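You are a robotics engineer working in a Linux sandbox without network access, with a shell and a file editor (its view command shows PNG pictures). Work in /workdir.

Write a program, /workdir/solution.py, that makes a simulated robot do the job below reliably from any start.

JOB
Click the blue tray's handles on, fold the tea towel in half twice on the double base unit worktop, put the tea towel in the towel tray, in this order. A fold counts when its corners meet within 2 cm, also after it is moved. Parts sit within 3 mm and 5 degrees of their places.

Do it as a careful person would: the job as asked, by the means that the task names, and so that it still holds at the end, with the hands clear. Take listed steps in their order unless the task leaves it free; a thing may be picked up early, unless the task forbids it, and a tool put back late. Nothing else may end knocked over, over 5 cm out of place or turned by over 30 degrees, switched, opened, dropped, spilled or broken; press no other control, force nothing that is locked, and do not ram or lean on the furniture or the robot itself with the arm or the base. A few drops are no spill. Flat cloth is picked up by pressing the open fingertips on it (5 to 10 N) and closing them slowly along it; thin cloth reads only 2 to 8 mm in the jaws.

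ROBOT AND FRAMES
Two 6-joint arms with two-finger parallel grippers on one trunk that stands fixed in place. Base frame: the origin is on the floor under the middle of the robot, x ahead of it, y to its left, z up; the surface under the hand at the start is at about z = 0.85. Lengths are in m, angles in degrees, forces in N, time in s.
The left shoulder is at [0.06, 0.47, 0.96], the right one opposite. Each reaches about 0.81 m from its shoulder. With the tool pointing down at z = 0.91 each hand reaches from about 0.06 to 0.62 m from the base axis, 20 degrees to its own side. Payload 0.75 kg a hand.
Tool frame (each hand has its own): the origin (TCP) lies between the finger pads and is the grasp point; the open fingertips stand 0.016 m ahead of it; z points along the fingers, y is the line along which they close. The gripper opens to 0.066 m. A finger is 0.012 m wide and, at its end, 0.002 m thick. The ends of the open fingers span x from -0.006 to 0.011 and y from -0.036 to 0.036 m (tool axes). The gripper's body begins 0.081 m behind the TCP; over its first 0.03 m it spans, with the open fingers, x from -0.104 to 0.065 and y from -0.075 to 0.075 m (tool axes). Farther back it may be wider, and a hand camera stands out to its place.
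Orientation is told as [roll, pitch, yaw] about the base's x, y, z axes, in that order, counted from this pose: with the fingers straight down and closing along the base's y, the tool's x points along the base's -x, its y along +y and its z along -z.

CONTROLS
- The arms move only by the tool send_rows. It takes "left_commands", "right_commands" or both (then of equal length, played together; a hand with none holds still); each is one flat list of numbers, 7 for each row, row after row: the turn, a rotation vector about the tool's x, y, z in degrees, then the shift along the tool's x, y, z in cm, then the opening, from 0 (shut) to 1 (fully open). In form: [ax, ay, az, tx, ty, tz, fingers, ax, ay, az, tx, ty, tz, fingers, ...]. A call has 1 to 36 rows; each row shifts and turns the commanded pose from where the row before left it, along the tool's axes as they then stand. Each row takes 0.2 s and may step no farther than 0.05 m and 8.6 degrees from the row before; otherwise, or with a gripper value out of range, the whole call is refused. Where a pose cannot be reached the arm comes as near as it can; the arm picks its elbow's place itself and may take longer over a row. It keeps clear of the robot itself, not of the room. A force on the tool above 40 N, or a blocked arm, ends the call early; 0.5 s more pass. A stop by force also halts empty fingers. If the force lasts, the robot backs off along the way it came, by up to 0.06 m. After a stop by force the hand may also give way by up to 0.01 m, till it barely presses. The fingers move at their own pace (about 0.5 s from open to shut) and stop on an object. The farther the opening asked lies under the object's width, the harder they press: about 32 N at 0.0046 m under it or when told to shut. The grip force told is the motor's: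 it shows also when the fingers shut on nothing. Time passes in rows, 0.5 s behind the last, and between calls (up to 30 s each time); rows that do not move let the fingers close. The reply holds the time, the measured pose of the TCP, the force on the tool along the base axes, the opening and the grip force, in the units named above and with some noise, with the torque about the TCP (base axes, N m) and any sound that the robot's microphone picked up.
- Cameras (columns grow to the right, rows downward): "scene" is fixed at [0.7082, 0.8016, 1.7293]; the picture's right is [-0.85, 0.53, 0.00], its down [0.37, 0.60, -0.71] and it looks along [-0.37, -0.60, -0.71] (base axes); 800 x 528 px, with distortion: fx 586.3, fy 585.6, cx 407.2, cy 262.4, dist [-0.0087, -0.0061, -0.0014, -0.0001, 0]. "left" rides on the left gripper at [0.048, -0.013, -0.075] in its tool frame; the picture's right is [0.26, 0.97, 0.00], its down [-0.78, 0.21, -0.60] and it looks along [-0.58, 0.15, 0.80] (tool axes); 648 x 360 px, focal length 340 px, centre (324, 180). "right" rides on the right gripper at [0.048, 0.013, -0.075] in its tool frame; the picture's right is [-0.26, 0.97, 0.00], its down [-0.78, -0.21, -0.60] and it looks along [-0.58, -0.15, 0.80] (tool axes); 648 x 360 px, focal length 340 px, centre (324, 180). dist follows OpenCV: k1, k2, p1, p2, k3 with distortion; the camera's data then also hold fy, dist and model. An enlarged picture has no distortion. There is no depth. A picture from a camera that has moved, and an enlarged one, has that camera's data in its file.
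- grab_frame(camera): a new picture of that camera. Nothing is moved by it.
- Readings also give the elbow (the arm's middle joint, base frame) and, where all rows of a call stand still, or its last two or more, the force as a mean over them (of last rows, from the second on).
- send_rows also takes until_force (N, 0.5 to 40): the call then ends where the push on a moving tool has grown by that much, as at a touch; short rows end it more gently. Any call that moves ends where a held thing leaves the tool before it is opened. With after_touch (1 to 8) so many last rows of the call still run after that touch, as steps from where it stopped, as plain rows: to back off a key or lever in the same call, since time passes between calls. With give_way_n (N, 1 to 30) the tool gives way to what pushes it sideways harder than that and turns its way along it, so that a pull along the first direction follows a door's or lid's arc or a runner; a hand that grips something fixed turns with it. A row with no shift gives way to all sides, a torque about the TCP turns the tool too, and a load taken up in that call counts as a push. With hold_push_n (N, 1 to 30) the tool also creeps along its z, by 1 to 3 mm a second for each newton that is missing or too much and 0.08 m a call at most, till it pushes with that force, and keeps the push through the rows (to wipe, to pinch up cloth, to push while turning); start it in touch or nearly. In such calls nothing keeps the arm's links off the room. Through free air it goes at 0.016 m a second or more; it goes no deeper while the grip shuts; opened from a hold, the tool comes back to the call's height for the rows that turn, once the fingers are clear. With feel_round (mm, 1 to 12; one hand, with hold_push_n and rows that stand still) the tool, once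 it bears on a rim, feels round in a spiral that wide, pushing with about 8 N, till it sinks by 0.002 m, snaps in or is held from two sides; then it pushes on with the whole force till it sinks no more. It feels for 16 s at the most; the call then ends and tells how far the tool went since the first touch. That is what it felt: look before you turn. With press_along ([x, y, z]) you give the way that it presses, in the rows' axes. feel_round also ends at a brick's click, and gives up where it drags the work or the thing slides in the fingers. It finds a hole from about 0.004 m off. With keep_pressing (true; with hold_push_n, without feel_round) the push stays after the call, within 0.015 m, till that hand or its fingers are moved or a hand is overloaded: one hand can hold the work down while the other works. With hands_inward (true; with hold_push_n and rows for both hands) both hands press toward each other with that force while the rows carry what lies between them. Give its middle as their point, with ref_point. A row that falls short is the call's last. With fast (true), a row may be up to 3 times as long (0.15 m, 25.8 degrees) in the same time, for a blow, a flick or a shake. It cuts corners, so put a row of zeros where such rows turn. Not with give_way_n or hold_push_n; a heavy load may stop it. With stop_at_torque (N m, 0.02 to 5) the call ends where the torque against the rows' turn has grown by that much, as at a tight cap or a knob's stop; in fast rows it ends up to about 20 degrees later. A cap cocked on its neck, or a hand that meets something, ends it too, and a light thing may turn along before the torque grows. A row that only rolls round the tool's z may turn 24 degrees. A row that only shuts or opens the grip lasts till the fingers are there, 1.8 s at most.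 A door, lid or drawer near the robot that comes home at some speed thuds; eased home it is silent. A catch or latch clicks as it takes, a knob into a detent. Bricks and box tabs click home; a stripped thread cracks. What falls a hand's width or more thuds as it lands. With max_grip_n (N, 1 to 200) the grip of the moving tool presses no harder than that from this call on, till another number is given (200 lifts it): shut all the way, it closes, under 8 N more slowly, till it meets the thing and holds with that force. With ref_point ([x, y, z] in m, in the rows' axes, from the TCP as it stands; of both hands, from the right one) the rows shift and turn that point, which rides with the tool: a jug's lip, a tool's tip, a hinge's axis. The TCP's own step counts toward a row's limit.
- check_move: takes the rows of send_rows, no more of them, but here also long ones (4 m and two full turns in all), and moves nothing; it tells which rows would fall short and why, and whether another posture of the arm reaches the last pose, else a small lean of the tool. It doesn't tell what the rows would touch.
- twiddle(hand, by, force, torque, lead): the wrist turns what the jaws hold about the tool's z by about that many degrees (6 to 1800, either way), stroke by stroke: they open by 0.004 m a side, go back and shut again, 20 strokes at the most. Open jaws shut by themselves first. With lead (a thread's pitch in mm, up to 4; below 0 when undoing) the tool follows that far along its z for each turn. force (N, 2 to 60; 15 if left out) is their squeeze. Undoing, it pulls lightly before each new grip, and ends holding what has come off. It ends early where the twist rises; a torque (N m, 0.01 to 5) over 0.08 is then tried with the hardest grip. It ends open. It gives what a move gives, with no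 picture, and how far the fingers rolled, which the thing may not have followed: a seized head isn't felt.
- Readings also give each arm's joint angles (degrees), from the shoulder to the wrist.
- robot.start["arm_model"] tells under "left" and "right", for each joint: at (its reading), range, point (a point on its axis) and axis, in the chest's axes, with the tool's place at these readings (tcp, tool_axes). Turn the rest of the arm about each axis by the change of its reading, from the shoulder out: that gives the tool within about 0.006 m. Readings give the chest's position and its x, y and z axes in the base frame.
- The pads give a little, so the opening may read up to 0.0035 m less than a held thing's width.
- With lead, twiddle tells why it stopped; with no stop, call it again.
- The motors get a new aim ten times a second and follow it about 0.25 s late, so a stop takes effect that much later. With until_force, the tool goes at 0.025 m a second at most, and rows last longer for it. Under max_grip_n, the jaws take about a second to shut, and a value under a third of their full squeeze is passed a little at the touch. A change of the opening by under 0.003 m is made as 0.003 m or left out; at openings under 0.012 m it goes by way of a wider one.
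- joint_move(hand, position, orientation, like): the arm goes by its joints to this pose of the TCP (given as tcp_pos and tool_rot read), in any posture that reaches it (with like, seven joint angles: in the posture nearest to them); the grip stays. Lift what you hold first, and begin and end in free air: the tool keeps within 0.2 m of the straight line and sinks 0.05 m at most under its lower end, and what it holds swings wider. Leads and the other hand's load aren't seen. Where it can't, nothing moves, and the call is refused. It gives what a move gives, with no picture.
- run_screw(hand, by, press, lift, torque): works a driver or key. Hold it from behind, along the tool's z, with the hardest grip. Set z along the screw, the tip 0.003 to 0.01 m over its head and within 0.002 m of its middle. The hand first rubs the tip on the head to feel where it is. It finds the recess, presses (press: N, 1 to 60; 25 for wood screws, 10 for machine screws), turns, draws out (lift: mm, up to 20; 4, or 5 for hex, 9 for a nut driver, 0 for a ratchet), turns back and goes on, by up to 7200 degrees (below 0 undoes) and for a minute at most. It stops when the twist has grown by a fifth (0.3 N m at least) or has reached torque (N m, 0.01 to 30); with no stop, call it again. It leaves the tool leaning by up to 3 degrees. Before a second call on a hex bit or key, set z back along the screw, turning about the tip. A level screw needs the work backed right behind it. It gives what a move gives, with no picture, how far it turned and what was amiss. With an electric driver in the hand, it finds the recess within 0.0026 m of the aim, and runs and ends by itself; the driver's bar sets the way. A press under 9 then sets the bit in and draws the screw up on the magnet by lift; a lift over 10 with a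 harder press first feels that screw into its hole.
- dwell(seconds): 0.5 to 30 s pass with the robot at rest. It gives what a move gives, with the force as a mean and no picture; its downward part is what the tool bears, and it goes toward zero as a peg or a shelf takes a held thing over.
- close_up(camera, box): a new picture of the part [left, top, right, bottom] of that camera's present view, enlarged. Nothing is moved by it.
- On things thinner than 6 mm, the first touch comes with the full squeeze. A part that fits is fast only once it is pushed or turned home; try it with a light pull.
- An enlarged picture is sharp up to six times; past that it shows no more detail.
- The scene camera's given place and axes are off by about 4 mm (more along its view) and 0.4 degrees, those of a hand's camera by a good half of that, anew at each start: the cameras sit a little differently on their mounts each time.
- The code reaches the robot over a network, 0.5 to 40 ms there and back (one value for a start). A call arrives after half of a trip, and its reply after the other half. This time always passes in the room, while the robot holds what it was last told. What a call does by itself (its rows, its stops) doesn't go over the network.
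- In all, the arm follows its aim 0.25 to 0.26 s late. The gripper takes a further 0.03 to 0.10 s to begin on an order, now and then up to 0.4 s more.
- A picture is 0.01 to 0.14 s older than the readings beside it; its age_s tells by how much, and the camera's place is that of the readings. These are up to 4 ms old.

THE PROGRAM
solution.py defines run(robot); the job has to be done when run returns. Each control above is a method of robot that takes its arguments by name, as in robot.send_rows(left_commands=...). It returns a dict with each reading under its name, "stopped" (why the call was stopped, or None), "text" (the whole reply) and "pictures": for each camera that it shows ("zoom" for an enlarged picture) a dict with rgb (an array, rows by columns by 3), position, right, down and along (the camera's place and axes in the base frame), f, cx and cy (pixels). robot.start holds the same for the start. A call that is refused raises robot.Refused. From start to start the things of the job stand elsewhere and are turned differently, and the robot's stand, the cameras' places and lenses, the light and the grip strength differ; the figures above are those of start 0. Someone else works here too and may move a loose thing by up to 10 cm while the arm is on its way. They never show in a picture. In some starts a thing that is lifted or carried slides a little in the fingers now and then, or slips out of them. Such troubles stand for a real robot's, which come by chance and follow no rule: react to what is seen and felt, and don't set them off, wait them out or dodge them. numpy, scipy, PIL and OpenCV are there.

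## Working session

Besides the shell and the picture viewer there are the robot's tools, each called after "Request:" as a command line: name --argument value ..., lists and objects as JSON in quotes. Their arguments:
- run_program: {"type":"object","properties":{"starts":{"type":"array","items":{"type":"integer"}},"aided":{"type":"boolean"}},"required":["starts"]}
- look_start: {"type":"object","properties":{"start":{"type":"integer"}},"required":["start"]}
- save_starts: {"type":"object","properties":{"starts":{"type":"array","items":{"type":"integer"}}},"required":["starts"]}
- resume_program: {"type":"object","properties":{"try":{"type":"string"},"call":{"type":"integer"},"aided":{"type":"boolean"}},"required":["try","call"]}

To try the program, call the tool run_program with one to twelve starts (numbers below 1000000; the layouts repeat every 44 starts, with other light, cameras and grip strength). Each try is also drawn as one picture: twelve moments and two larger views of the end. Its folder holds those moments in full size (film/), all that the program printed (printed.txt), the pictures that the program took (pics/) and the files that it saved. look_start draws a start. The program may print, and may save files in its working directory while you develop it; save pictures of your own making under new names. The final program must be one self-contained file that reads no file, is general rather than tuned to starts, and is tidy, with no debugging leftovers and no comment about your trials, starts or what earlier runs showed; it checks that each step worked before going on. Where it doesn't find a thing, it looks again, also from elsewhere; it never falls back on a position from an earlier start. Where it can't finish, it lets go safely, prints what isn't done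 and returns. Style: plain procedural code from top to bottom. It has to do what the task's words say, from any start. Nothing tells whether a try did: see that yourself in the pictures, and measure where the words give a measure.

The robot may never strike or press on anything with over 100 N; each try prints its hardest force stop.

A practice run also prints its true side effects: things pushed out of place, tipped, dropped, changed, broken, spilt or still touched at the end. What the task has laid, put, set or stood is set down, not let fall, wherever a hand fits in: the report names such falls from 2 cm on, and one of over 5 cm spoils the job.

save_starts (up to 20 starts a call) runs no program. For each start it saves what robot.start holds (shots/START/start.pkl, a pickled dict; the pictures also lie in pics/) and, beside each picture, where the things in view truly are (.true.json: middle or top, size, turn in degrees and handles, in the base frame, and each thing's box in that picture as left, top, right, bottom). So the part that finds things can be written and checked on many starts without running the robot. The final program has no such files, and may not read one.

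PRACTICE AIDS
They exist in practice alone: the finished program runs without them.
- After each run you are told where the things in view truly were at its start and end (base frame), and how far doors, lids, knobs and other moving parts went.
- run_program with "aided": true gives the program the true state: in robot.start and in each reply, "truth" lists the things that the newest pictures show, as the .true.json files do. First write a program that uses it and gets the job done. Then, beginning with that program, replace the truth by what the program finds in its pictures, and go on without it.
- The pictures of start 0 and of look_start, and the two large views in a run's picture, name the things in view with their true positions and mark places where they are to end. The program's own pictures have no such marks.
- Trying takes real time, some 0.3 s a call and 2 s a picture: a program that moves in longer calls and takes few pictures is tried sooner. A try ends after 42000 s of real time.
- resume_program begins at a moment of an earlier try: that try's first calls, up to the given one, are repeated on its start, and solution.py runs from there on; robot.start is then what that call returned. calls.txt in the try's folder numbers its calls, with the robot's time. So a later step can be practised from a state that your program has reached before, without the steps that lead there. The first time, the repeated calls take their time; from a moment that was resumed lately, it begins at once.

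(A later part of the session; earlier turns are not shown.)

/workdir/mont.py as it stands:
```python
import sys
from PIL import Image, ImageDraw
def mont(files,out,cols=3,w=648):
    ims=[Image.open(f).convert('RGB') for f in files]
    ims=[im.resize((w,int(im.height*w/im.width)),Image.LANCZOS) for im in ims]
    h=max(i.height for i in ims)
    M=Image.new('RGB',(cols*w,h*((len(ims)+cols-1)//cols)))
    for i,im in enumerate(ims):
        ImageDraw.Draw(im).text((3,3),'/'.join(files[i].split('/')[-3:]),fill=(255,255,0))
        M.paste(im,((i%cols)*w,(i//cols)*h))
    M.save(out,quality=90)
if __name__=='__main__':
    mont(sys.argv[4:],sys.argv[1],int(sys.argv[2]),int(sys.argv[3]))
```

View /workdir/v/a.jpg

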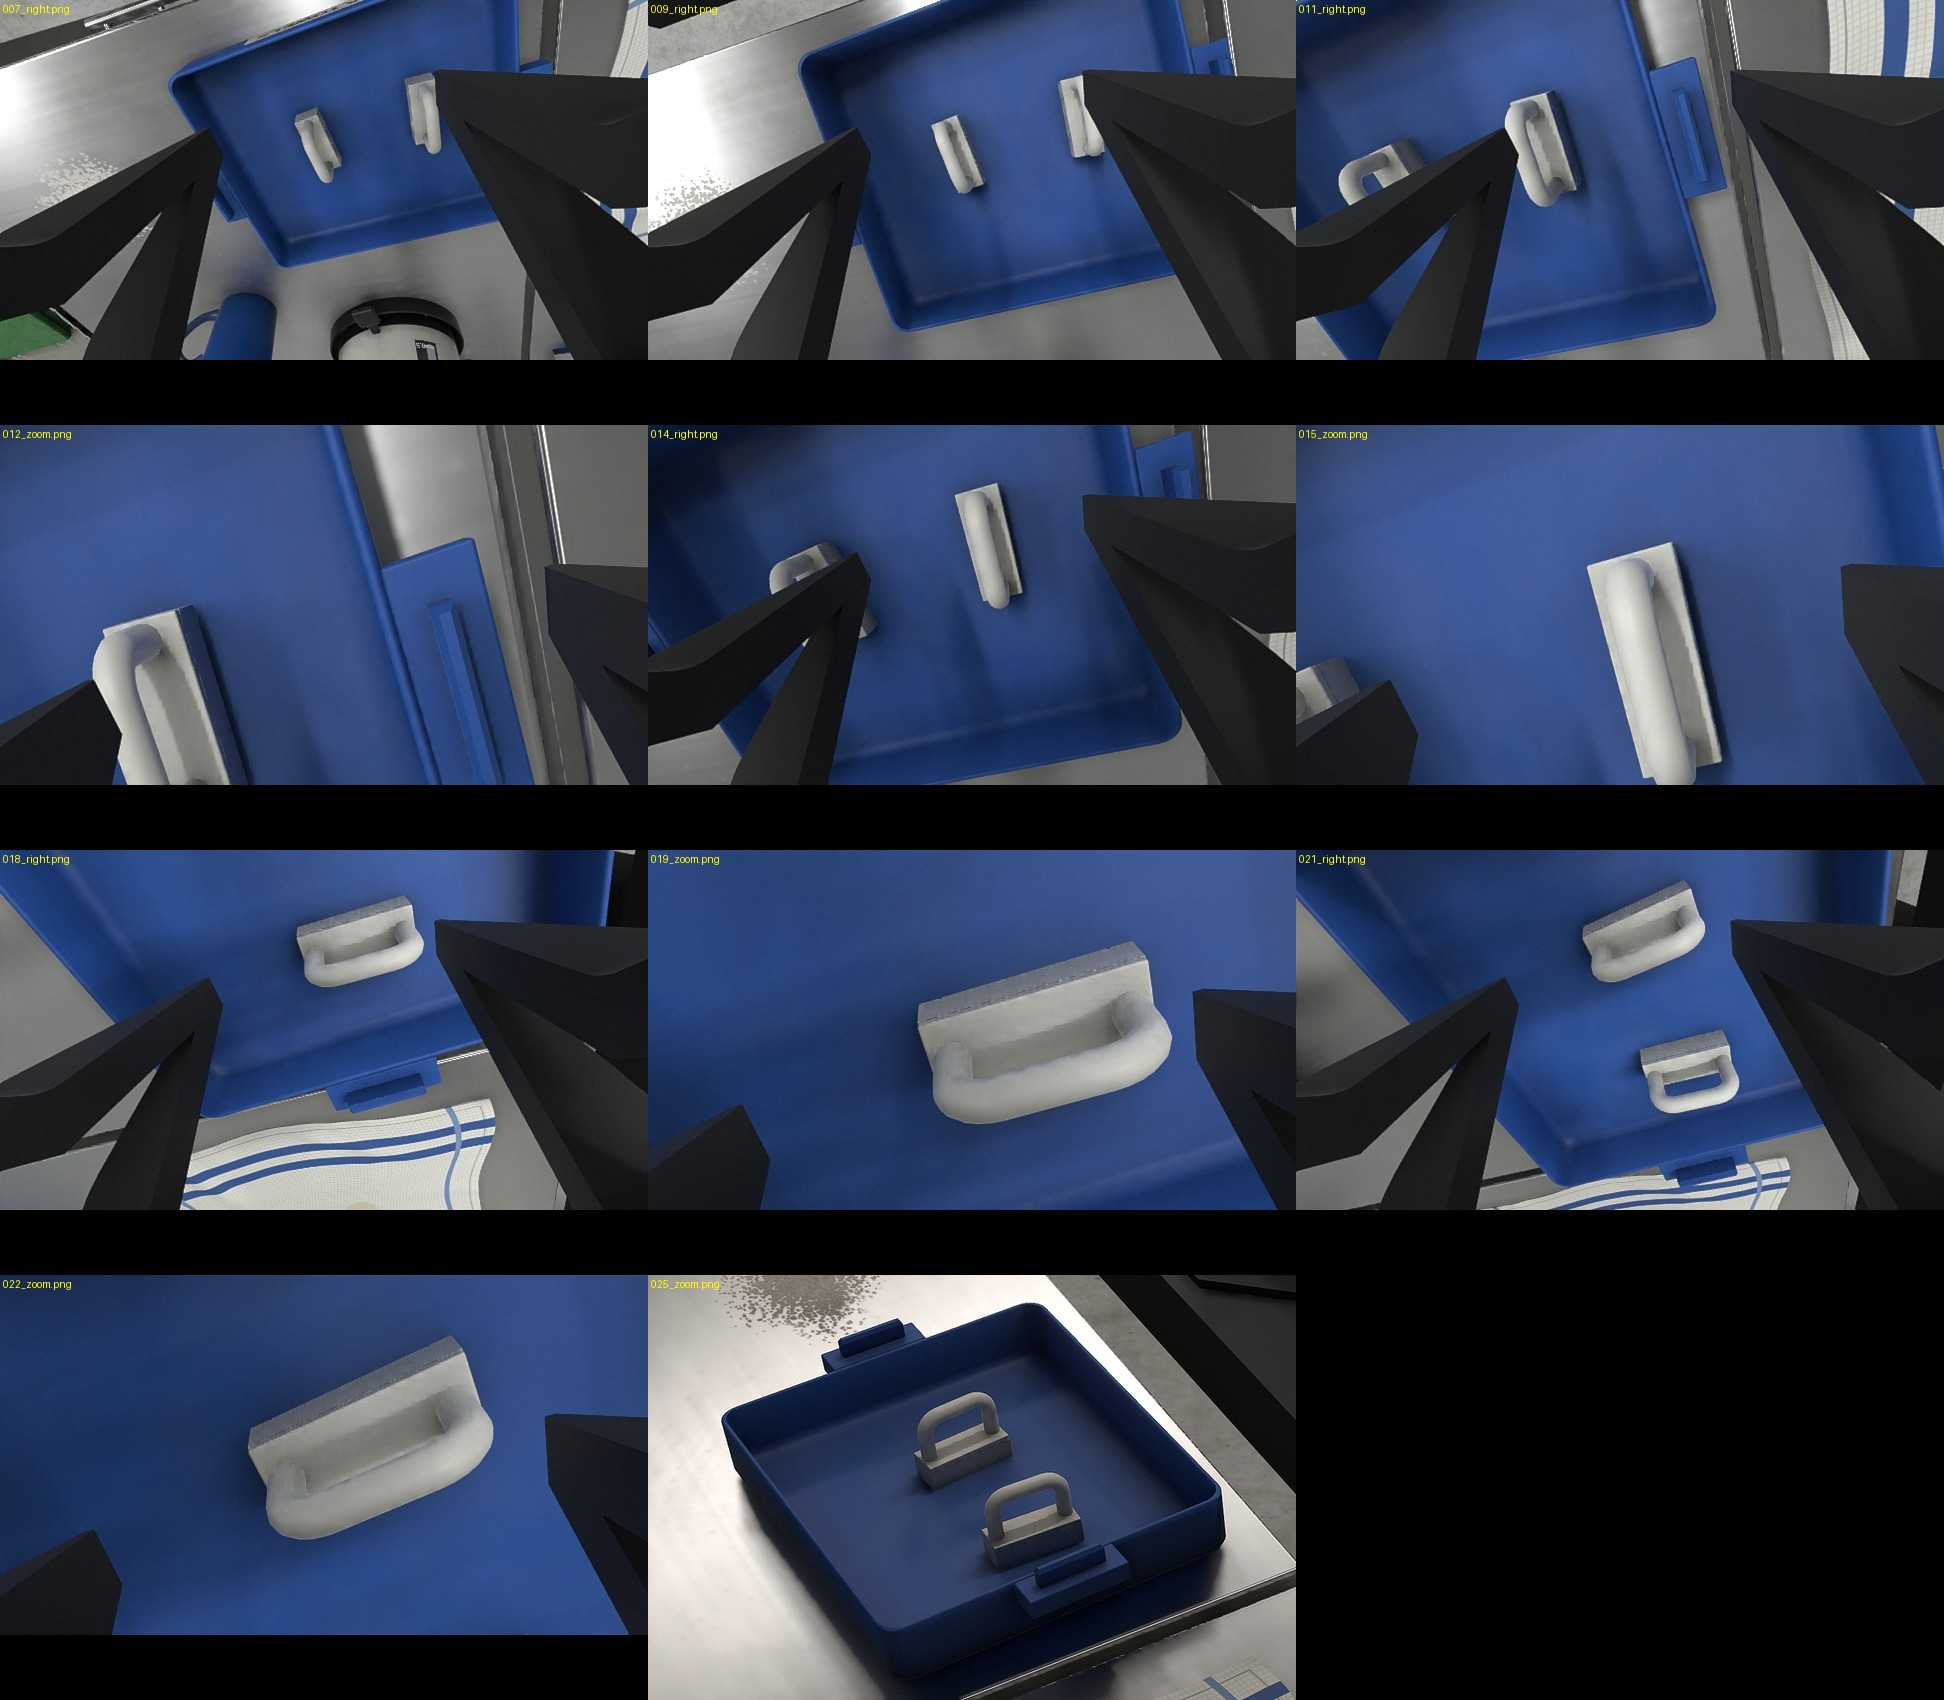

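```bash
cd /workdir; cat > lib0.py <<'E'
import numpy as np
from scipy.spatial.transform import Rotation as Rot
R0=np.diag([-1.,1,-1])
def rot(rpy): return Rot.from_euler('xyz',rpy,degrees=True).as_matrix()@R0
cmd={}
RB=[None]
def init(robot):
    st=robot.start; RB[0]=robot
    for h in('left','right'): cmd[h]=(np.array(st[h+'_tcp_pos']),rot(st[h+'_tool_rot']))
def rows(h,p,R,g,step=0.04,astep=7,n=None):
    p0,Rr=cmd[h]
    rv=Rot.from_matrix(Rr.T@R).as_rotvec()
    if n is None: n=int(max(1,np.ceil(np.linalg.norm(p-p0)/step),np.ceil(np.degrees(np.linalg.norm(rv))/astep)))
    out=[];Rc=Rr
    for i in range(n):
        d=Rc.T@(p-p0)/n*100
        out+=list(np.degrees(rv/n))+list(d)+[g]
        Rc=Rc@Rot.from_rotvec(rv/n).as_matrix()
    cmd[h]=(np.array(p),R)
    return [float(x) for x in out]
def show(h,r):
    print(h,'cmd',np.round(cmd[h][0],4),'got',r[h+'_tcp_pos'],r[h+'_tool_rot'],'F',r[h+'_contact_force'],'w',r[h+'_grip_width'],r[h+'_grip_force'],r['stopped'],r['time'],{k:v for k,v in r.items() if not k.startswith(('left','right','chest')) and k not in('text','truth','pictures','time','stopped')})
def move(h,p,rpy,g=1,step=0.04,n=None,**kw):
    R=rot(rpy) if np.ndim(rpy)==1 else rpy
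    r=RB[0].send_rows(**{h+'_commands':rows(h,np.array(p,float),R,g,step,n=n)},**kw)
    show(h,r)
    return r
def truth(r,name): return [t for t in r['truth'] if t['name']==name]
def proj(pic,P):
    d=np.asarray(P,float)-pic['position']; z=d@pic['along']
    return np.stack([pic['cx']+pic['f']*(d@pic['right'])/z,pic['cy']+pic['f']*(d@pic['down'])/z],-1)
def zoom_at(cam,pic,P,w):
    u,v=proj(pic,P); H,W=pic['rgb'].shape[:2]; h=w*H/W
    u=np.clip(u,w/2,W-w/2); v=np.clip(v,h/2,H-h/2)
    return RB[0].close_up(camera=cam,box=[int(u-w/2),int(v-h/2),int(u+w/2),int(v+h/2)])
E
cat > exp.py <<'E'
def run(robot):
    init(robot); st=robot.start
    c=np.array(truth(st,'towel tray')[0]['centre'])
    move('left',[0.3,0.3,1.15],[0,0,0])
    def look(p,rpy,P=None,w=200):
        move('right',p,rpy)
        pic=robot.grab_frame(camera='right')['pictures']['right']
        if P is not None: zoom_at('right',pic,P,w)
    tg=c+[0.0067,-0.128,0.02]
    look([c[0],c[1],1.15],[0,30,0])
    look([c[0]+0.01,c[1]-0.128,0.94],[0,0,0],tg,260)
    look([c[0]+0.01,c[1]-0.128,0.94],[0,30,0],tg,260)
    look([c[0]-0.05,c[1]-0.128,0.93],[0,-25,0],tg,200)
    look([c[0]+0.01,c[1]-0.18,0.93],[0,-25,90],tg,260)
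    look([c[0]+0.01,c[1]-0.08,0.93],[0,-10,-90],tg,260)
    move('right',[c[0]-0.01,c[1]-0.035,0.96],[0,0,0])
    h=np.array(truth(st,'tray handle')[1]['centre'])
    look([h[0],h[1],0.94],[0,0,7])
    look([h[0],h[1],0.88],[0,0,7])
    r=move('right',[h[0],h[1],0.88],[0,0,7],0)
    print(r['text'])
    robot.grab_frame(camera='right')
    move('right',[h[0],h[1],0.93],[0,0,7],0)
    robot.grab_frame(camera='right')
    move('right',[h[0],h[1],1.1],[0,0,7],0)
    r=move('right',[0.42,-0.1,1.2],[0,-110,70],0)
    pic=robot.grab_frame(camera='scene')['pictures']['scene']
    zoom_at('scene',pic,r['right_tcp_pos'],100)
    r=move('left',[0.36,0.03,1.2],[0,-60,-60],1)
    pic=robot.grab_frame(camera='left')['pictures']['left']
    zoom_at('left',pic,r['right_tcp_pos'],200)
E
cat lib0.py exp.py > solution.py
```

```text
(no output)
```

Request:
run_program --starts '[0]' --aided true

```text
start 0: the program ran to its end; ended at 35 s after 34 calls; force stops 0; side effects: none; picture: runs/005_start0/film.png
truly, at the start (base frame, m): towel tray middle [0.385, -0.274, 0.876], turned -87.0 degrees; tray handle middle [0.372, -0.219, 0.877], turned -91.0 degrees; tray handle middle [0.377, -0.309, 0.877], turned -83.0 degrees; tea towel middle [0.467, 0.098, 0.851], its own corners [[0.305, 0.292, 0.855], [0.31, -0.071, 0.854], [0.611, -0.084, 0.852], [0.606, 0.28, 0.851]], 100% lying open; double base unit worktop top [0.598, 0.235, 0.85], turned -90.0 degrees; cloth tray top [0.385, -0.274, 0.854], turned -87.0 degrees; kettle switch middle [0.6, -0.319, 0.888], turned to 0.0 degrees (shut 0.0, open 14.0); mug middle [0.59, -0.49, 0.897], turned -120.0 degrees; kettle lid middle [0.709, -0.303, 1.065], turned to -0.0 degrees (shut 0.0, open 82.0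); electric kettle middle [0.699, -0.33, 0.964], turned -110.0 degrees; kettle base middle [0.71, -0.3, 0.861], turned -110.0 degrees; tumbler middle [0.62, -0.65, 0.896], turned -90.0 degrees
truly, at the end (base frame, m): towel tray middle [0.38, -0.306, 0.876], turned -93.0 degrees; tray handle middle [0.371, -0.251, 0.877], turned -95.0 degrees; tray handle middle [0.368, -0.339, 0.877], turned -89.0 degrees; tea towel middle [0.467, 0.098, 0.851], its own corners [[0.305, 0.292, 0.855], [0.31, -0.071, 0.854], [0.611, -0.084, 0.852], [0.606, 0.28, 0.851]], 100% lying open; double base unit worktop top [0.598, 0.235, 0.85], turned -90.0 degrees; kettle lid middle [0.709, -0.303, 1.065], turned to -0.0 degrees (shut 0.0, open 82.0); kettle switch middle [0.6, -0.319, 0.888], turned to 0.0 degrees (shut 0.0, open 14.0); electric kettle middle [0.699, -0.33, 0.964], turned -110.0 degrees
truly, parts that move: kettle switch turns from 0 (shut) to 14 (open) degrees: 0 at the start, 0 to 0 on the way, 0 at the end; kettle lid turns from 0 (shut) to 82 (open) degrees: -0 at the start, -0 to -0 on the way, -0 at the end
e 3.5 {}
right cmd [ 0.395 -0.402  0.94 ] got [0.4367, -0.4338, 0.9281] [0.2, -9.8, -0.1] F [2.4, 0.4, 1.4] w 0.0661 0.0 None 5.5 {}
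right cmd [ 0.395 -0.402  0.94 ] got [0.4351, -0.4343, 0.9274] [0.1, 19.7, 0.1] F [-5.1, -0.4, -0.9] w 0.0661 0.1 None 7.1 {}
right cmd [ 0.335 -0.402  0.93 ] got [0.3901, -0.4358, 0.9219] [1.8, -37.7, -2.0] F [6.5, 0.2, 10.3] w 0.0661 0.2 None 9.4 {}
right cmd [ 0.395 -0.454  0.93 ] got [0.4372, -0.4851, 0.9162] [-11.1, -25.3, 94.4] F [-3.7, 1.5, 1.3] w 0.0661 0.0 None 12.6 {}
right cmd [ 0.395 -0.354  0.93 ] got [0.4368, -0.3908, 0.9174] [10.0, -9.8, -91.7] F [-4.4, -2.3, 0.0] w 0.0661 0.1 None 18.6 {}
right cmd [ 0.375 -0.309  0.96 ] got [0.4116, -0.3462, 0.9359] [-0.6, -9.1, -0.4] F [0.7, -0.6, -2.4] w 0.0661 0.0 None 21.8 {}
right cmd [ 0.377 -0.309  0.94 ] got [0.419, -0.3425, 0.9278] [-1.1, -10.6, 6.7] F [0.3, 0.9, 2.1] w 0.0661 0.0 None 22.8 {}
right cmd [ 0.377 -0.309  0.88 ] got [0.4314, -0.3414, 0.8726] [-1.1, -10.8, 7.1] F [-1.9, 0.3, 6.0] w 0.0659 0.1 None 23.7 {}
right cmd [ 0.377 -0.309  0.88 ] got [0.4314, -0.3406, 0.8723] [-0.8, -10.8, 7.3] F [-1.0, 2.3, 6.4] w 0.0 25.0 None 24.9 {}
time: 24.9
left_tcp_pos: [0.2998, 0.3011, 1.1481]
left_tool_rot: [-0.6, 0.4, 0.4]
left_contact_force: [0.4, -1.8, 0.8]
left_mean force: [1.74, -1.64, 0.89]
left_ft_torque: [0.0, -0.01, 0.04]
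left_grip_width: 0.0661
left_grip_force: 0.1
left_joint angles: [34.7, -10.4, 0.0, 84.5, 0.8, 105.9, 35.2]
left_elbow: [0.064, 0.467, 1.266]
right_tcp_pos: [0.4314, -0.3406, 0.8723]
right_tool_rot: [-0.8, -10.8, 7.3]
right_contact_force: [-1.0, 2.3, 6.4]
right_mean force: [-1.12, 0.98, 6.23]
right_ft_torque: [-0.03, 0.08, -0.08]
right_grip_width: 0.0
right_grip_force: 25.0
right_joint angles: [20.9, 10.7, 0.0, 115.1, -4.8, 44.1, 16.7]
right_elbow: [0.1669, -0.4291, 1.244]
right joints allow a turn about the tool's z of: [150.0, -190.0]
chest position: [-0.0001, 0.0001, 0.9599]
chest axes: [[1.0, 0.0, 0.0001], [0.0, 1.0, -0.0001], [-0.0001, 0.0001, 1.0]]
right cmd [ 0.377 -0.309  0.93 ] got [0.4168, -0.3459, 0.9049] [-1.5, -8.7, 7.0] F [1.0, -0.4, -3.5] w 0.0 25.5 None 25.9 {}
right cmd [ 0.377 -0.309  1.1  ] got [0.3897, -0.3471, 1.0737] [-1.5, -8.8, 6.7] F [1.1, 0.6, -2.8] w 0.0 25.2 None 27.5 {}
right cmd [ 0.42 -0.1   1.2 ] got [0.4152, -0.1359, 1.1851] [-157.0, -66.0, -131.7] F [-3.9, -1.6, 0.3] w 0.0 25.8 None 31.7 {}
left cmd [0.36 0.03 1.2 ] got [0.3612, 0.0382, 1.1991] [-0.5, -59.4, -58.8] F [-2.9, 4.7, -3.0] w 0.0661 0.1 None 34.7 {}
```

```bash
cd /workdir; head -3 runs/005_start0/printed.txt; cd runs/005_start0/pics; ls *.png; python3 ../../../mont.py /workdir/v/a.jpg 3 648 $(ls *.png | tail -n +4 | head -12)
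```

```text
left cmd [0.3  0.3  1.15] got [0.3013, 0.2996, 1.1485] [-0.6, 0.2, 0.5] F [3.9, -3.3, 2.8] w 0.0661 0.1 None 2.2 {}
right cmd [ 0.385 -0.274  1.15 ] got [0.3907, -0.3099, 1.1308] [0.0, 19.7, -0.3] F [-6.8, -3.0, -3.9] w 0.0661 0.0 None 3.5 {}
right cmd [ 0.395 -0.402  0.94 ] got [0.4367, -0.4338, 0.9281] [0.2, -9.8, -0.1] F [2.4, 0.4, 1.4] w 0.0661 0.0 None 5.5 {}
000_left.png
000_right.png
000_scene.png
003_right.png
006_right.png
007_zoom.png
009_right.png
010_zoom.png
012_right.png
013_zoom.png
016_right.png
017_zoom.png
020_right.png
021_zoom.png
024_right.png
027_right.png
029_right.png
031_right.png
035_scene.png
036_zoom.png
038_left.png
039_zoom.png
```

View /workdir/v/a.jpg

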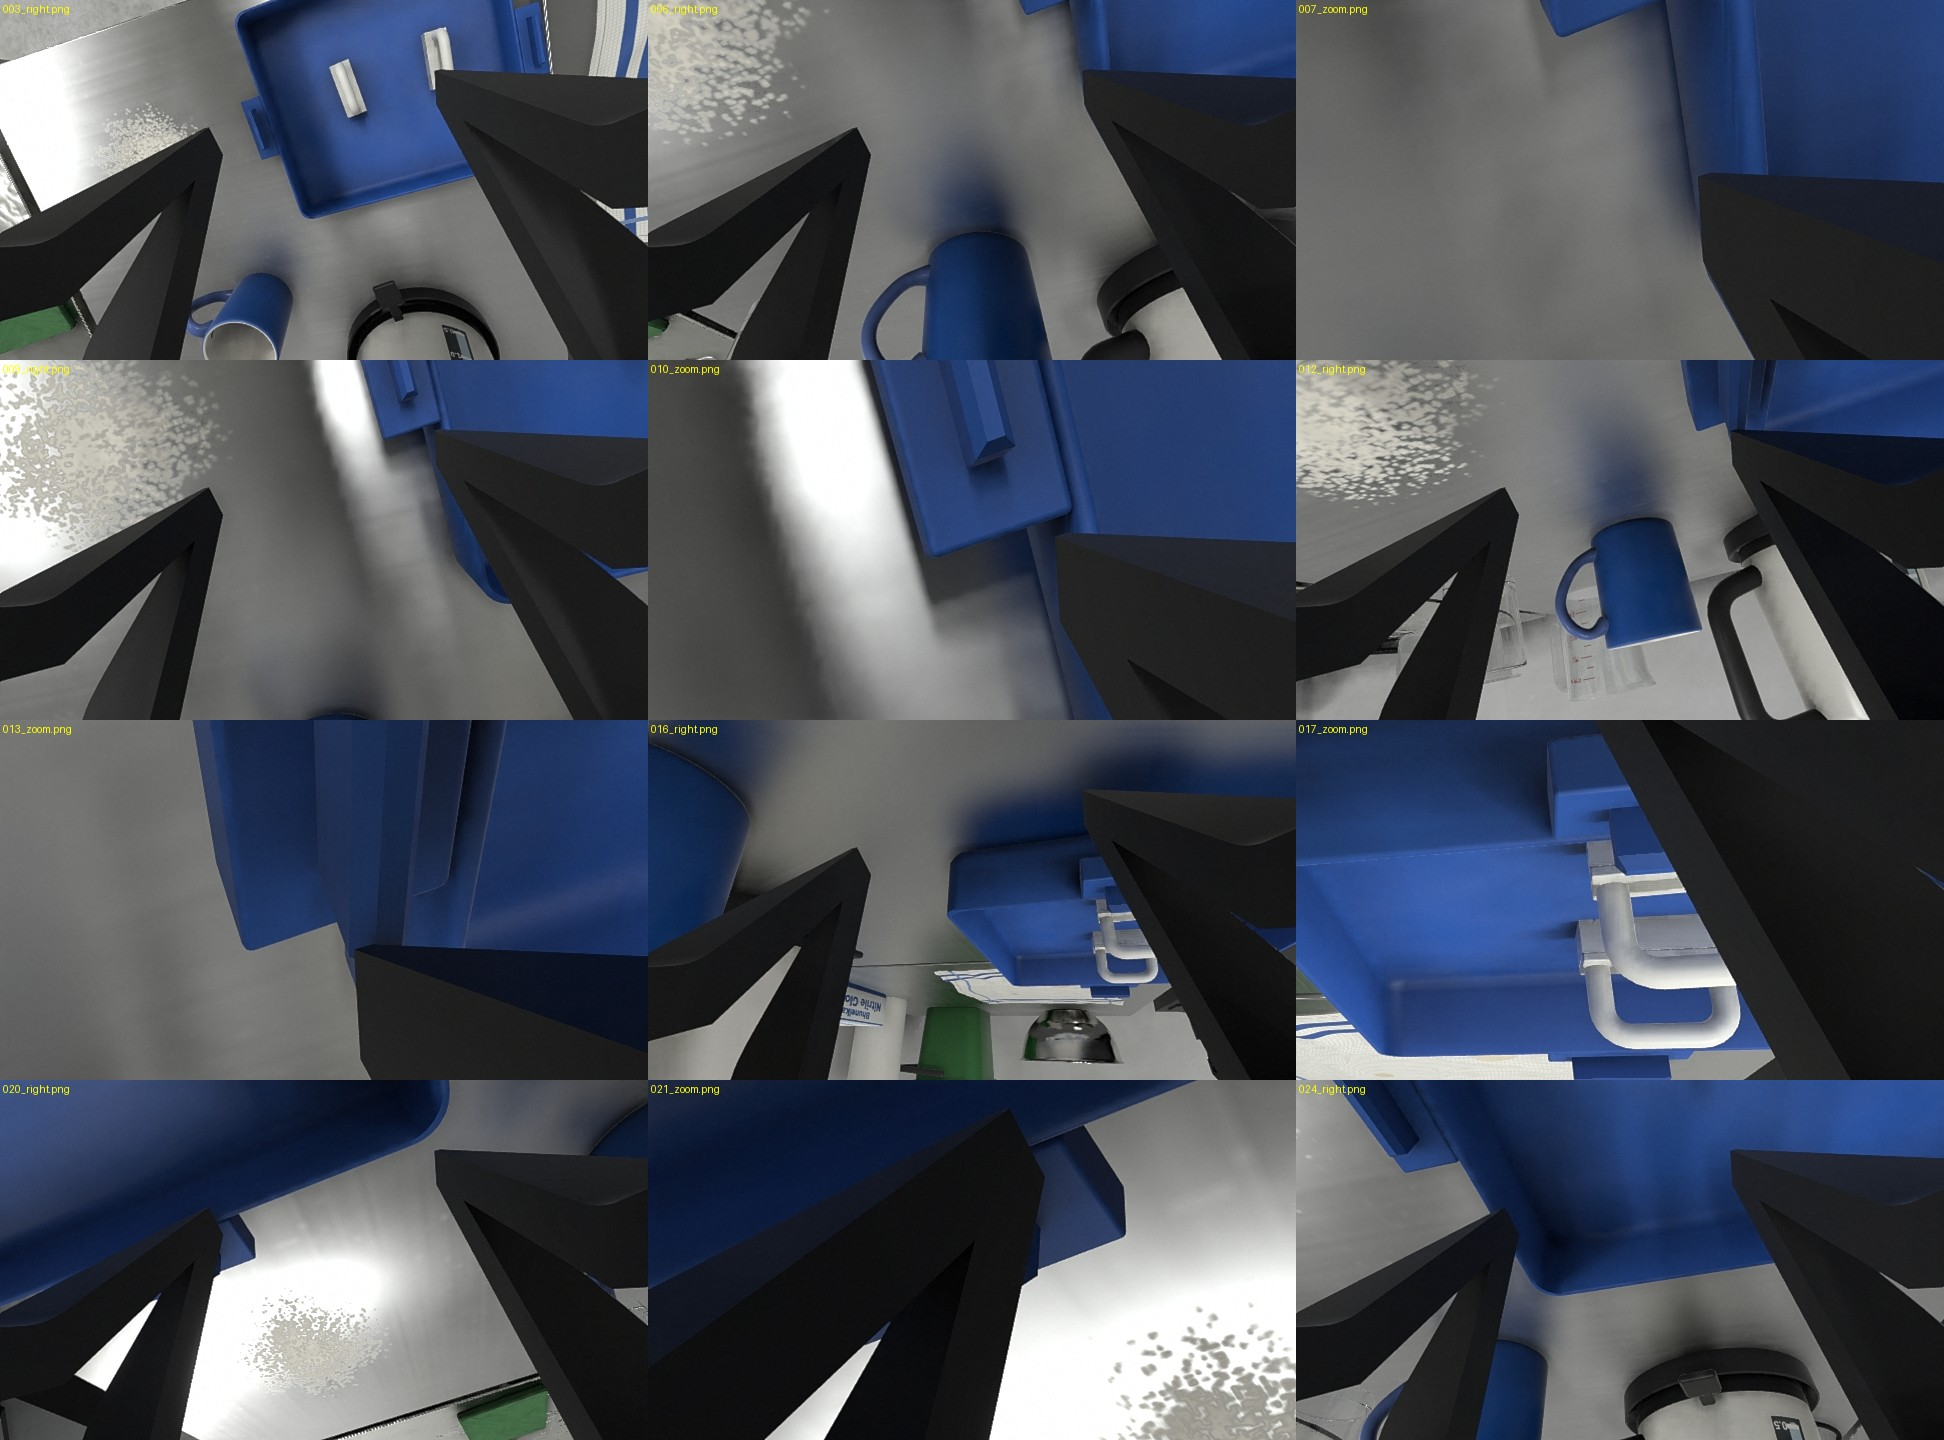

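```bash
cd /workdir; cat >> lib0.py <<'E'
def fk(model,q):
    R=np.eye(3);t=np.zeros(3);J=[]
    for i in range(7):
        a=np.array(model['axis'][i]);p=np.array(model['point'][i])
        if not a.any(): continue
        a=a/np.linalg.norm(a)
        J.append((R@a,R@p+t))
        Ri=Rot.from_rotvec(a*np.radians(q[i]-model['at'][i])).as_matrix()
        t=t+R@(p-Ri@p);R=R@Ri
    P=R@np.array(model['tcp'])+t
    Jm=np.array([np.r_[np.cross(a,P-p),a] for a,p in J]).T
    return P+[0,0,0.96],R@np.array(model['tool_axes']).T,Jm
def ik(model,p,R,q0):
    q=np.array(q0,float);idx=[0,1,3,4,5,6];rg=np.array(model['range'])
    for it in range(60):
        P,Rc,J=fk(model,q)
        e=np.r_[p-P,0.2*Rot.from_matrix(R@Rc.T).as_rotvec()];J=J.copy();J[3:]*=0.2
        if np.linalg.norm(e)<1e-4:break
        dq=np.linalg.solve(J.T@J+1e-4*np.eye(6),J.T@e)
        dq*=min(1,0.3/np.abs(dq).max())
        q[idx]+=np.degrees(dq);q=np.clip(q,rg[:,0],rg[:,1])
    return q,np.linalg.norm(e)
E
sed -i 's/^    show(h,r)\n    return r//' lib0.py
python3 - <<'E'
s=open('/workdir/lib0.py').read()
s=s.replace("""    show(h,r)
    return r""","""    show(h,r)
    pm,Rm=np.array(r[h+'_tcp_pos']),rot(r[h+'_tool_rot'])
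    if r['stopped'] or kw.get('hold_push_n') or np.linalg.norm(pm-p)>0.025 or Rot.from_matrix(Rm.T@R).magnitude()>0.07:
        print('   resync:',' | '.join(l for l in r['text'].split('\\n') if not l.startswith(('left_','right_','chest')))); cmd[h]=(pm,Rm)
    return r""")
open('/workdir/lib0.py','w').write(s)
E
python3 - <<'E'
import sys; sys.path.insert(0,'/workdir')
from lib0 import *
import pickle
d=pickle.load(open('/workdir/shots/0/start.pkl','rb'))
m=d['arm_model']['right']
print(fk(m,[20.9, 10.7, 0.0, 115.1, -4.8, 44.1, 16.7])[0])
for p,r in [([0.385,-0.274,1.15],[0,30,0]),([0.385,-0.274,1.05],[0,30,0]),([0.385,-0.274,1.1],[0,20,0]),([0.385,-0.274,1.15],[0,10,0]),([0.61,-0.08,0.865],[0,0,0]),([0.61,-0.08,0.865],[0,-25,35]),([0.42,-0.1,1.2],[0,-110,70])]:
    print(p,r,ik(m,np.array(p),rot(r),m['at']))
E
cat > exp.py <<'E'
def run(robot):
    init(robot); st=robot.start
    c=np.array(truth(st,'towel tray')[0]['centre'])
    move('left',[0.3,0.3,1.15],[0,0,0])
    def look(p,rpy,P=None,w=200):
        move('right',p,rpy)
        pic=robot.grab_frame(camera='right')['pictures']['right']
        if P is not None: zoom_at('right',pic,P,w)
    tg=c+[0.0067,-0.128,0.02]
    look([c[0]-0.03,c[1],1.1],[0,15,0])
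    look([c[0]+0.01,c[1]-0.128,0.94],[0,0,0],tg,260)
    look([c[0]-0.02,c[1]-0.128,0.94],[0,30,0],tg,260)
    look([c[0]-0.05,c[1]-0.128,0.93],[0,-25,0],tg,200)
    look([c[0]+0.01,c[1]-0.18,0.93],[0,-25,90],tg,260)
    look([c[0]+0.01,c[1]-0.08,0.94],[0,-10,-90],tg,260)
    move('right',[c[0]-0.01,c[1]-0.035,0.96],[0,0,0])
    h=np.array(truth(st,'tray handle')[1]['centre'])
    look([h[0],h[1],0.94],[0,0,7])
    look([h[0],h[1],0.88],[0,0,7])
    r=move('right',[h[0],h[1],0.88],[0,0,7],0)
    robot.grab_frame(camera='right')
    move('right',[h[0],h[1],0.93],[0,0,7],0)
    robot.grab_frame(camera='right')
    move('right',[h[0],h[1],1.1],[0,0,7],0)
    r=move('right',[0.42,-0.1,1.2],[0,-110,70],0)
    pic=robot.grab_frame(camera='scene')['pictures']['scene']
    zoom_at('scene',pic,r['right_tcp_pos'],100)
    r2=move('left',[0.38,0.0,1.22],[0,-60,-60],1)
    pic=robot.grab_frame(camera='left')['pictures']['left']
    zoom_at('left',pic,r['right_tcp_pos'],250)
E
cat lib0.py exp.py > solution.py
```

```text
[ 0.43118347 -0.34071134  0.87191857]
[0.385, -0.274, 1.15] [0, 30, 0] (array([ 24.21143686,  34.19286001,   0.        ,  23.08794272,
        23.09601138, 126.        ,  41.18908083]), np.float64(0.11000441804201083))
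[0.385, -0.274, 1.05] [0, 30, 0] (array([ 24.759232  ,  22.09819657,   0.        ,  66.47849518,
        13.78683   , 118.42377748,  28.37685149]), np.float64(5.426213500336999e-06))
[0.385, -0.274, 1.1] [0, 20, 0] (array([ 26.48179068,  17.12515226,   0.        ,  61.61667706,
        10.05371322, 118.96331949,  29.93810372]), np.float64(1.172202088742177e-05))
[0.385, -0.274, 1.15] [0, 10, 0] (array([ 28.57887112,  14.03156836,   0.        ,  54.4373205 ,
         5.53462585, 120.24649257,  30.95304644]), np.float64(8.035218568569586e-05))
[0.61, -0.08, 0.865] [0, 0, 0] (array([3.53356385e+01, 7.00000000e+01, 0.00000000e+00, 2.00000000e+00,
       2.00260083e-02, 9.92230589e+01, 3.52925233e+01]), np.float64(0.06984441958152977))
[0.61, -0.08, 0.865] [0, -25, 35] (array([35.39000625, 60.29813257,  0.        , 31.75523712, -0.18935893,
       62.98392937,  0.39081808]), np.float64(2.9751786577145374e-05))
[0.42, -0.1, 1.2] [0, -110, 70] (array([  33.18668631,    3.9375293 ,    0.        ,  110.34530538,
        137.76443065,   56.94396604, -139.36995723]), np.float64(2.944025944616935e-06))
```

Request:
run_program --starts '[0]' --aided true

```text
start 0: the program ran to its end; ended at 34 s after 34 calls; force stops 0; side effects: cloth handle1 is still touched; picture: runs/006_start0/film.png
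truly, at the start (base frame, m): towel tray middle [0.385, -0.274, 0.876], turned -87.0 degrees; tray handle middle [0.372, -0.219, 0.877], turned -91.0 degrees; tray handle middle [0.377, -0.309, 0.877], turned -83.0 degrees; tea towel middle [0.467, 0.098, 0.851], its own corners [[0.305, 0.292, 0.855], [0.31, -0.071, 0.854], [0.611, -0.084, 0.852], [0.606, 0.28, 0.851]], 100% lying open; double base unit worktop top [0.598, 0.235, 0.85], turned -90.0 degrees; cloth tray top [0.385, -0.274, 0.854], turned -87.0 degrees; kettle switch middle [0.6, -0.319, 0.888], turned to 0.0 degrees (shut 0.0, open 14.0); mug middle [0.59, -0.49, 0.897], turned -120.0 degrees; kettle lid middle [0.709, -0.303, 1.065], turned to -0.0 degrees (shut 0.0, open 82.0); electric kettle middle [0.699, -0.33, 0.964], turned -110.0 degrees; kettle base middle [0.71, -0.3, 0.861], turned -110.0 degrees; tumbler middle [0.62, -0.65, 0.896], turned -90.0 degrees
truly, at the end (base frame, m): towel tray middle [0.385, -0.274, 0.876], turned -87.0 degrees; tray handle middle [0.372, -0.219, 0.877], turned -91.0 degrees; tray handle middle [0.43, -0.099, 1.205], turned -20.0 degrees; tea towel middle [0.467, 0.098, 0.851], its own corners [[0.305, 0.292, 0.855], [0.31, -0.071, 0.854], [0.611, -0.084, 0.852], [0.606, 0.28, 0.851]], 100% lying open; double base unit worktop top [0.598, 0.235, 0.85], turned -90.0 degrees; cloth tray top [0.385, -0.274, 0.854], turned -87.0 degrees; kettle lid middle [0.709, -0.303, 1.065], turned to -0.0 degrees (shut 0.0, open 82.0); kettle switch middle [0.6, -0.319, 0.888], turned to 0.0 degrees (shut 0.0, open 14.0); electric kettle middle [0.699, -0.33, 0.964], turned -110.0 degrees
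truly, parts that move: kettle switch turns from 0 (shut) to 14 (open) degrees: 0 at the start, 0 to 0 on the way, 0 at the end; kettle lid turns from 0 (shut) to 82 (open) degrees: -0 at the start, -0 to -0 on the way, -0 at the end
left cmd [0.3  0.3  1.15] got [0.3013, 0.2996, 1.1485] [-0.6, 0.2, 0.5] F [3.9, -3.3, 2.8] w 0.0661 0.1 None 2.2 {}
right cmd [ 0.355 -0.274  1.1  ] got [0.3576, -0.2773, 1.1007] [-0.1, 14.7, 0.1] F [-5.3, -2.8, -2.8] w 0.0661 0.0 None 3.3 {}
right cmd [ 0.395 -0.402  0.94 ] got [0.3961, -0.3992, 0.9422] [0.2, -0.2, -0.1] F [2.6, 0.6, 1.5] w 0.0661 0.0 None 5.1 {}
right cmd [ 0.365 -0.402  0.94 ] got [0.3651, -0.4004, 0.9422] [0.0, 29.4, 0.2] F [-4.6, -0.8, -0.9] w 0.0661 0.1 None 6.7 {}
right cmd [ 0.335 -0.402  0.93 ] got [0.3367, -0.4028, 0.931] [0.0, -24.7, -0.2] F [4.7, 0.3, 0.0] w 0.0661 0.2 None 9.0 {}
right cmd [ 0.395 -0.454  0.93 ] got [0.3942, -0.4508, 0.9301] [-0.1, -25.4, 89.6] F [-3.7, 1.2, 1.0] w 0.0661 0.0 None 12.2 {}
right cmd [ 0.395 -0.354  0.94 ] got [0.3954, -0.3569, 0.9411] [0.1, -10.0, -89.8] F [-4.2, -2.6, -0.4] w 0.0661 0.1 None 18.1 {}
right cmd [ 0.375 -0.309  0.96 ] got [0.3752, -0.3119, 0.9556] [-0.8, 0.5, -0.8] F [-1.0, -1.6, -1.9] w 0.0661 0.0 None 21.3 {}
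right cmd [ 0.377 -0.309  0.94 ] got [0.3788, -0.3087, 0.9444] [0.0, -0.5, 6.6] F [0.4, 0.7, 2.0] w 0.0661 0.0 None 22.3 {}
right cmd [ 0.377 -0.309  0.88 ] got [0.3798, -0.3083, 0.8859] [0.0, -0.5, 7.0] F [-0.1, 0.6, 1.6] w 0.0661 0.1 None 23.3 {}
right cmd [ 0.377 -0.309  0.88 ] got [0.3797, -0.3087, 0.8845] [0.1, -0.6, 7.1] F [-0.6, -0.9, 2.6] w 0.0187 31.9 None 24.5 {}
right cmd [ 0.377 -0.309  0.93 ] got [0.3752, -0.3109, 0.922] [-0.4, 1.1, 7.0] F [0.8, -0.1, -3.4] w 0.0187 32.5 None 25.4 {}
right cmd [ 0.377 -0.309  1.1  ] got [0.3766, -0.3107, 1.0929] [-0.4, 1.0, 6.9] F [-0.4, -0.7, -2.2] w 0.0187 32.2 None 27.1 {}
right cmd [ 0.42 -0.1   1.2 ] got [0.4214, -0.1016, 1.1975] [179.2, -71.1, -109.7] F [-2.5, -2.1, -0.5] w 0.0187 31.9 None 31.2 {}
left cmd [0.38 0.   1.22] got [0.3805, 0.0068, 1.2193] [-0.8, -59.3, -59.2] F [-4.3, 5.3, -4.0] w 0.0661 0.1 None 34.3 {}
```

```bash
cd /workdir; cd runs/006_start0/pics; ls *.png | tr '\n' ' '; python3 ../../../mont.py /workdir/v/a.jpg 3 648 $(ls *.png | tail -n +4 | head -12); python3 ../../../mont.py /workdir/v/b.jpg 3 648 $(ls *.png | tail -n +16)
```

```text
000_left.png 000_right.png 000_scene.png 003_right.png 006_right.png 007_zoom.png 009_right.png 010_zoom.png 012_right.png 013_zoom.png 016_right.png 017_zoom.png 020_right.png 021_zoom.png 024_right.png 027_right.png 029_right.png 031_right.png 035_scene.png 036_zoom.png 038_left.png 039_zoom.png 
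```

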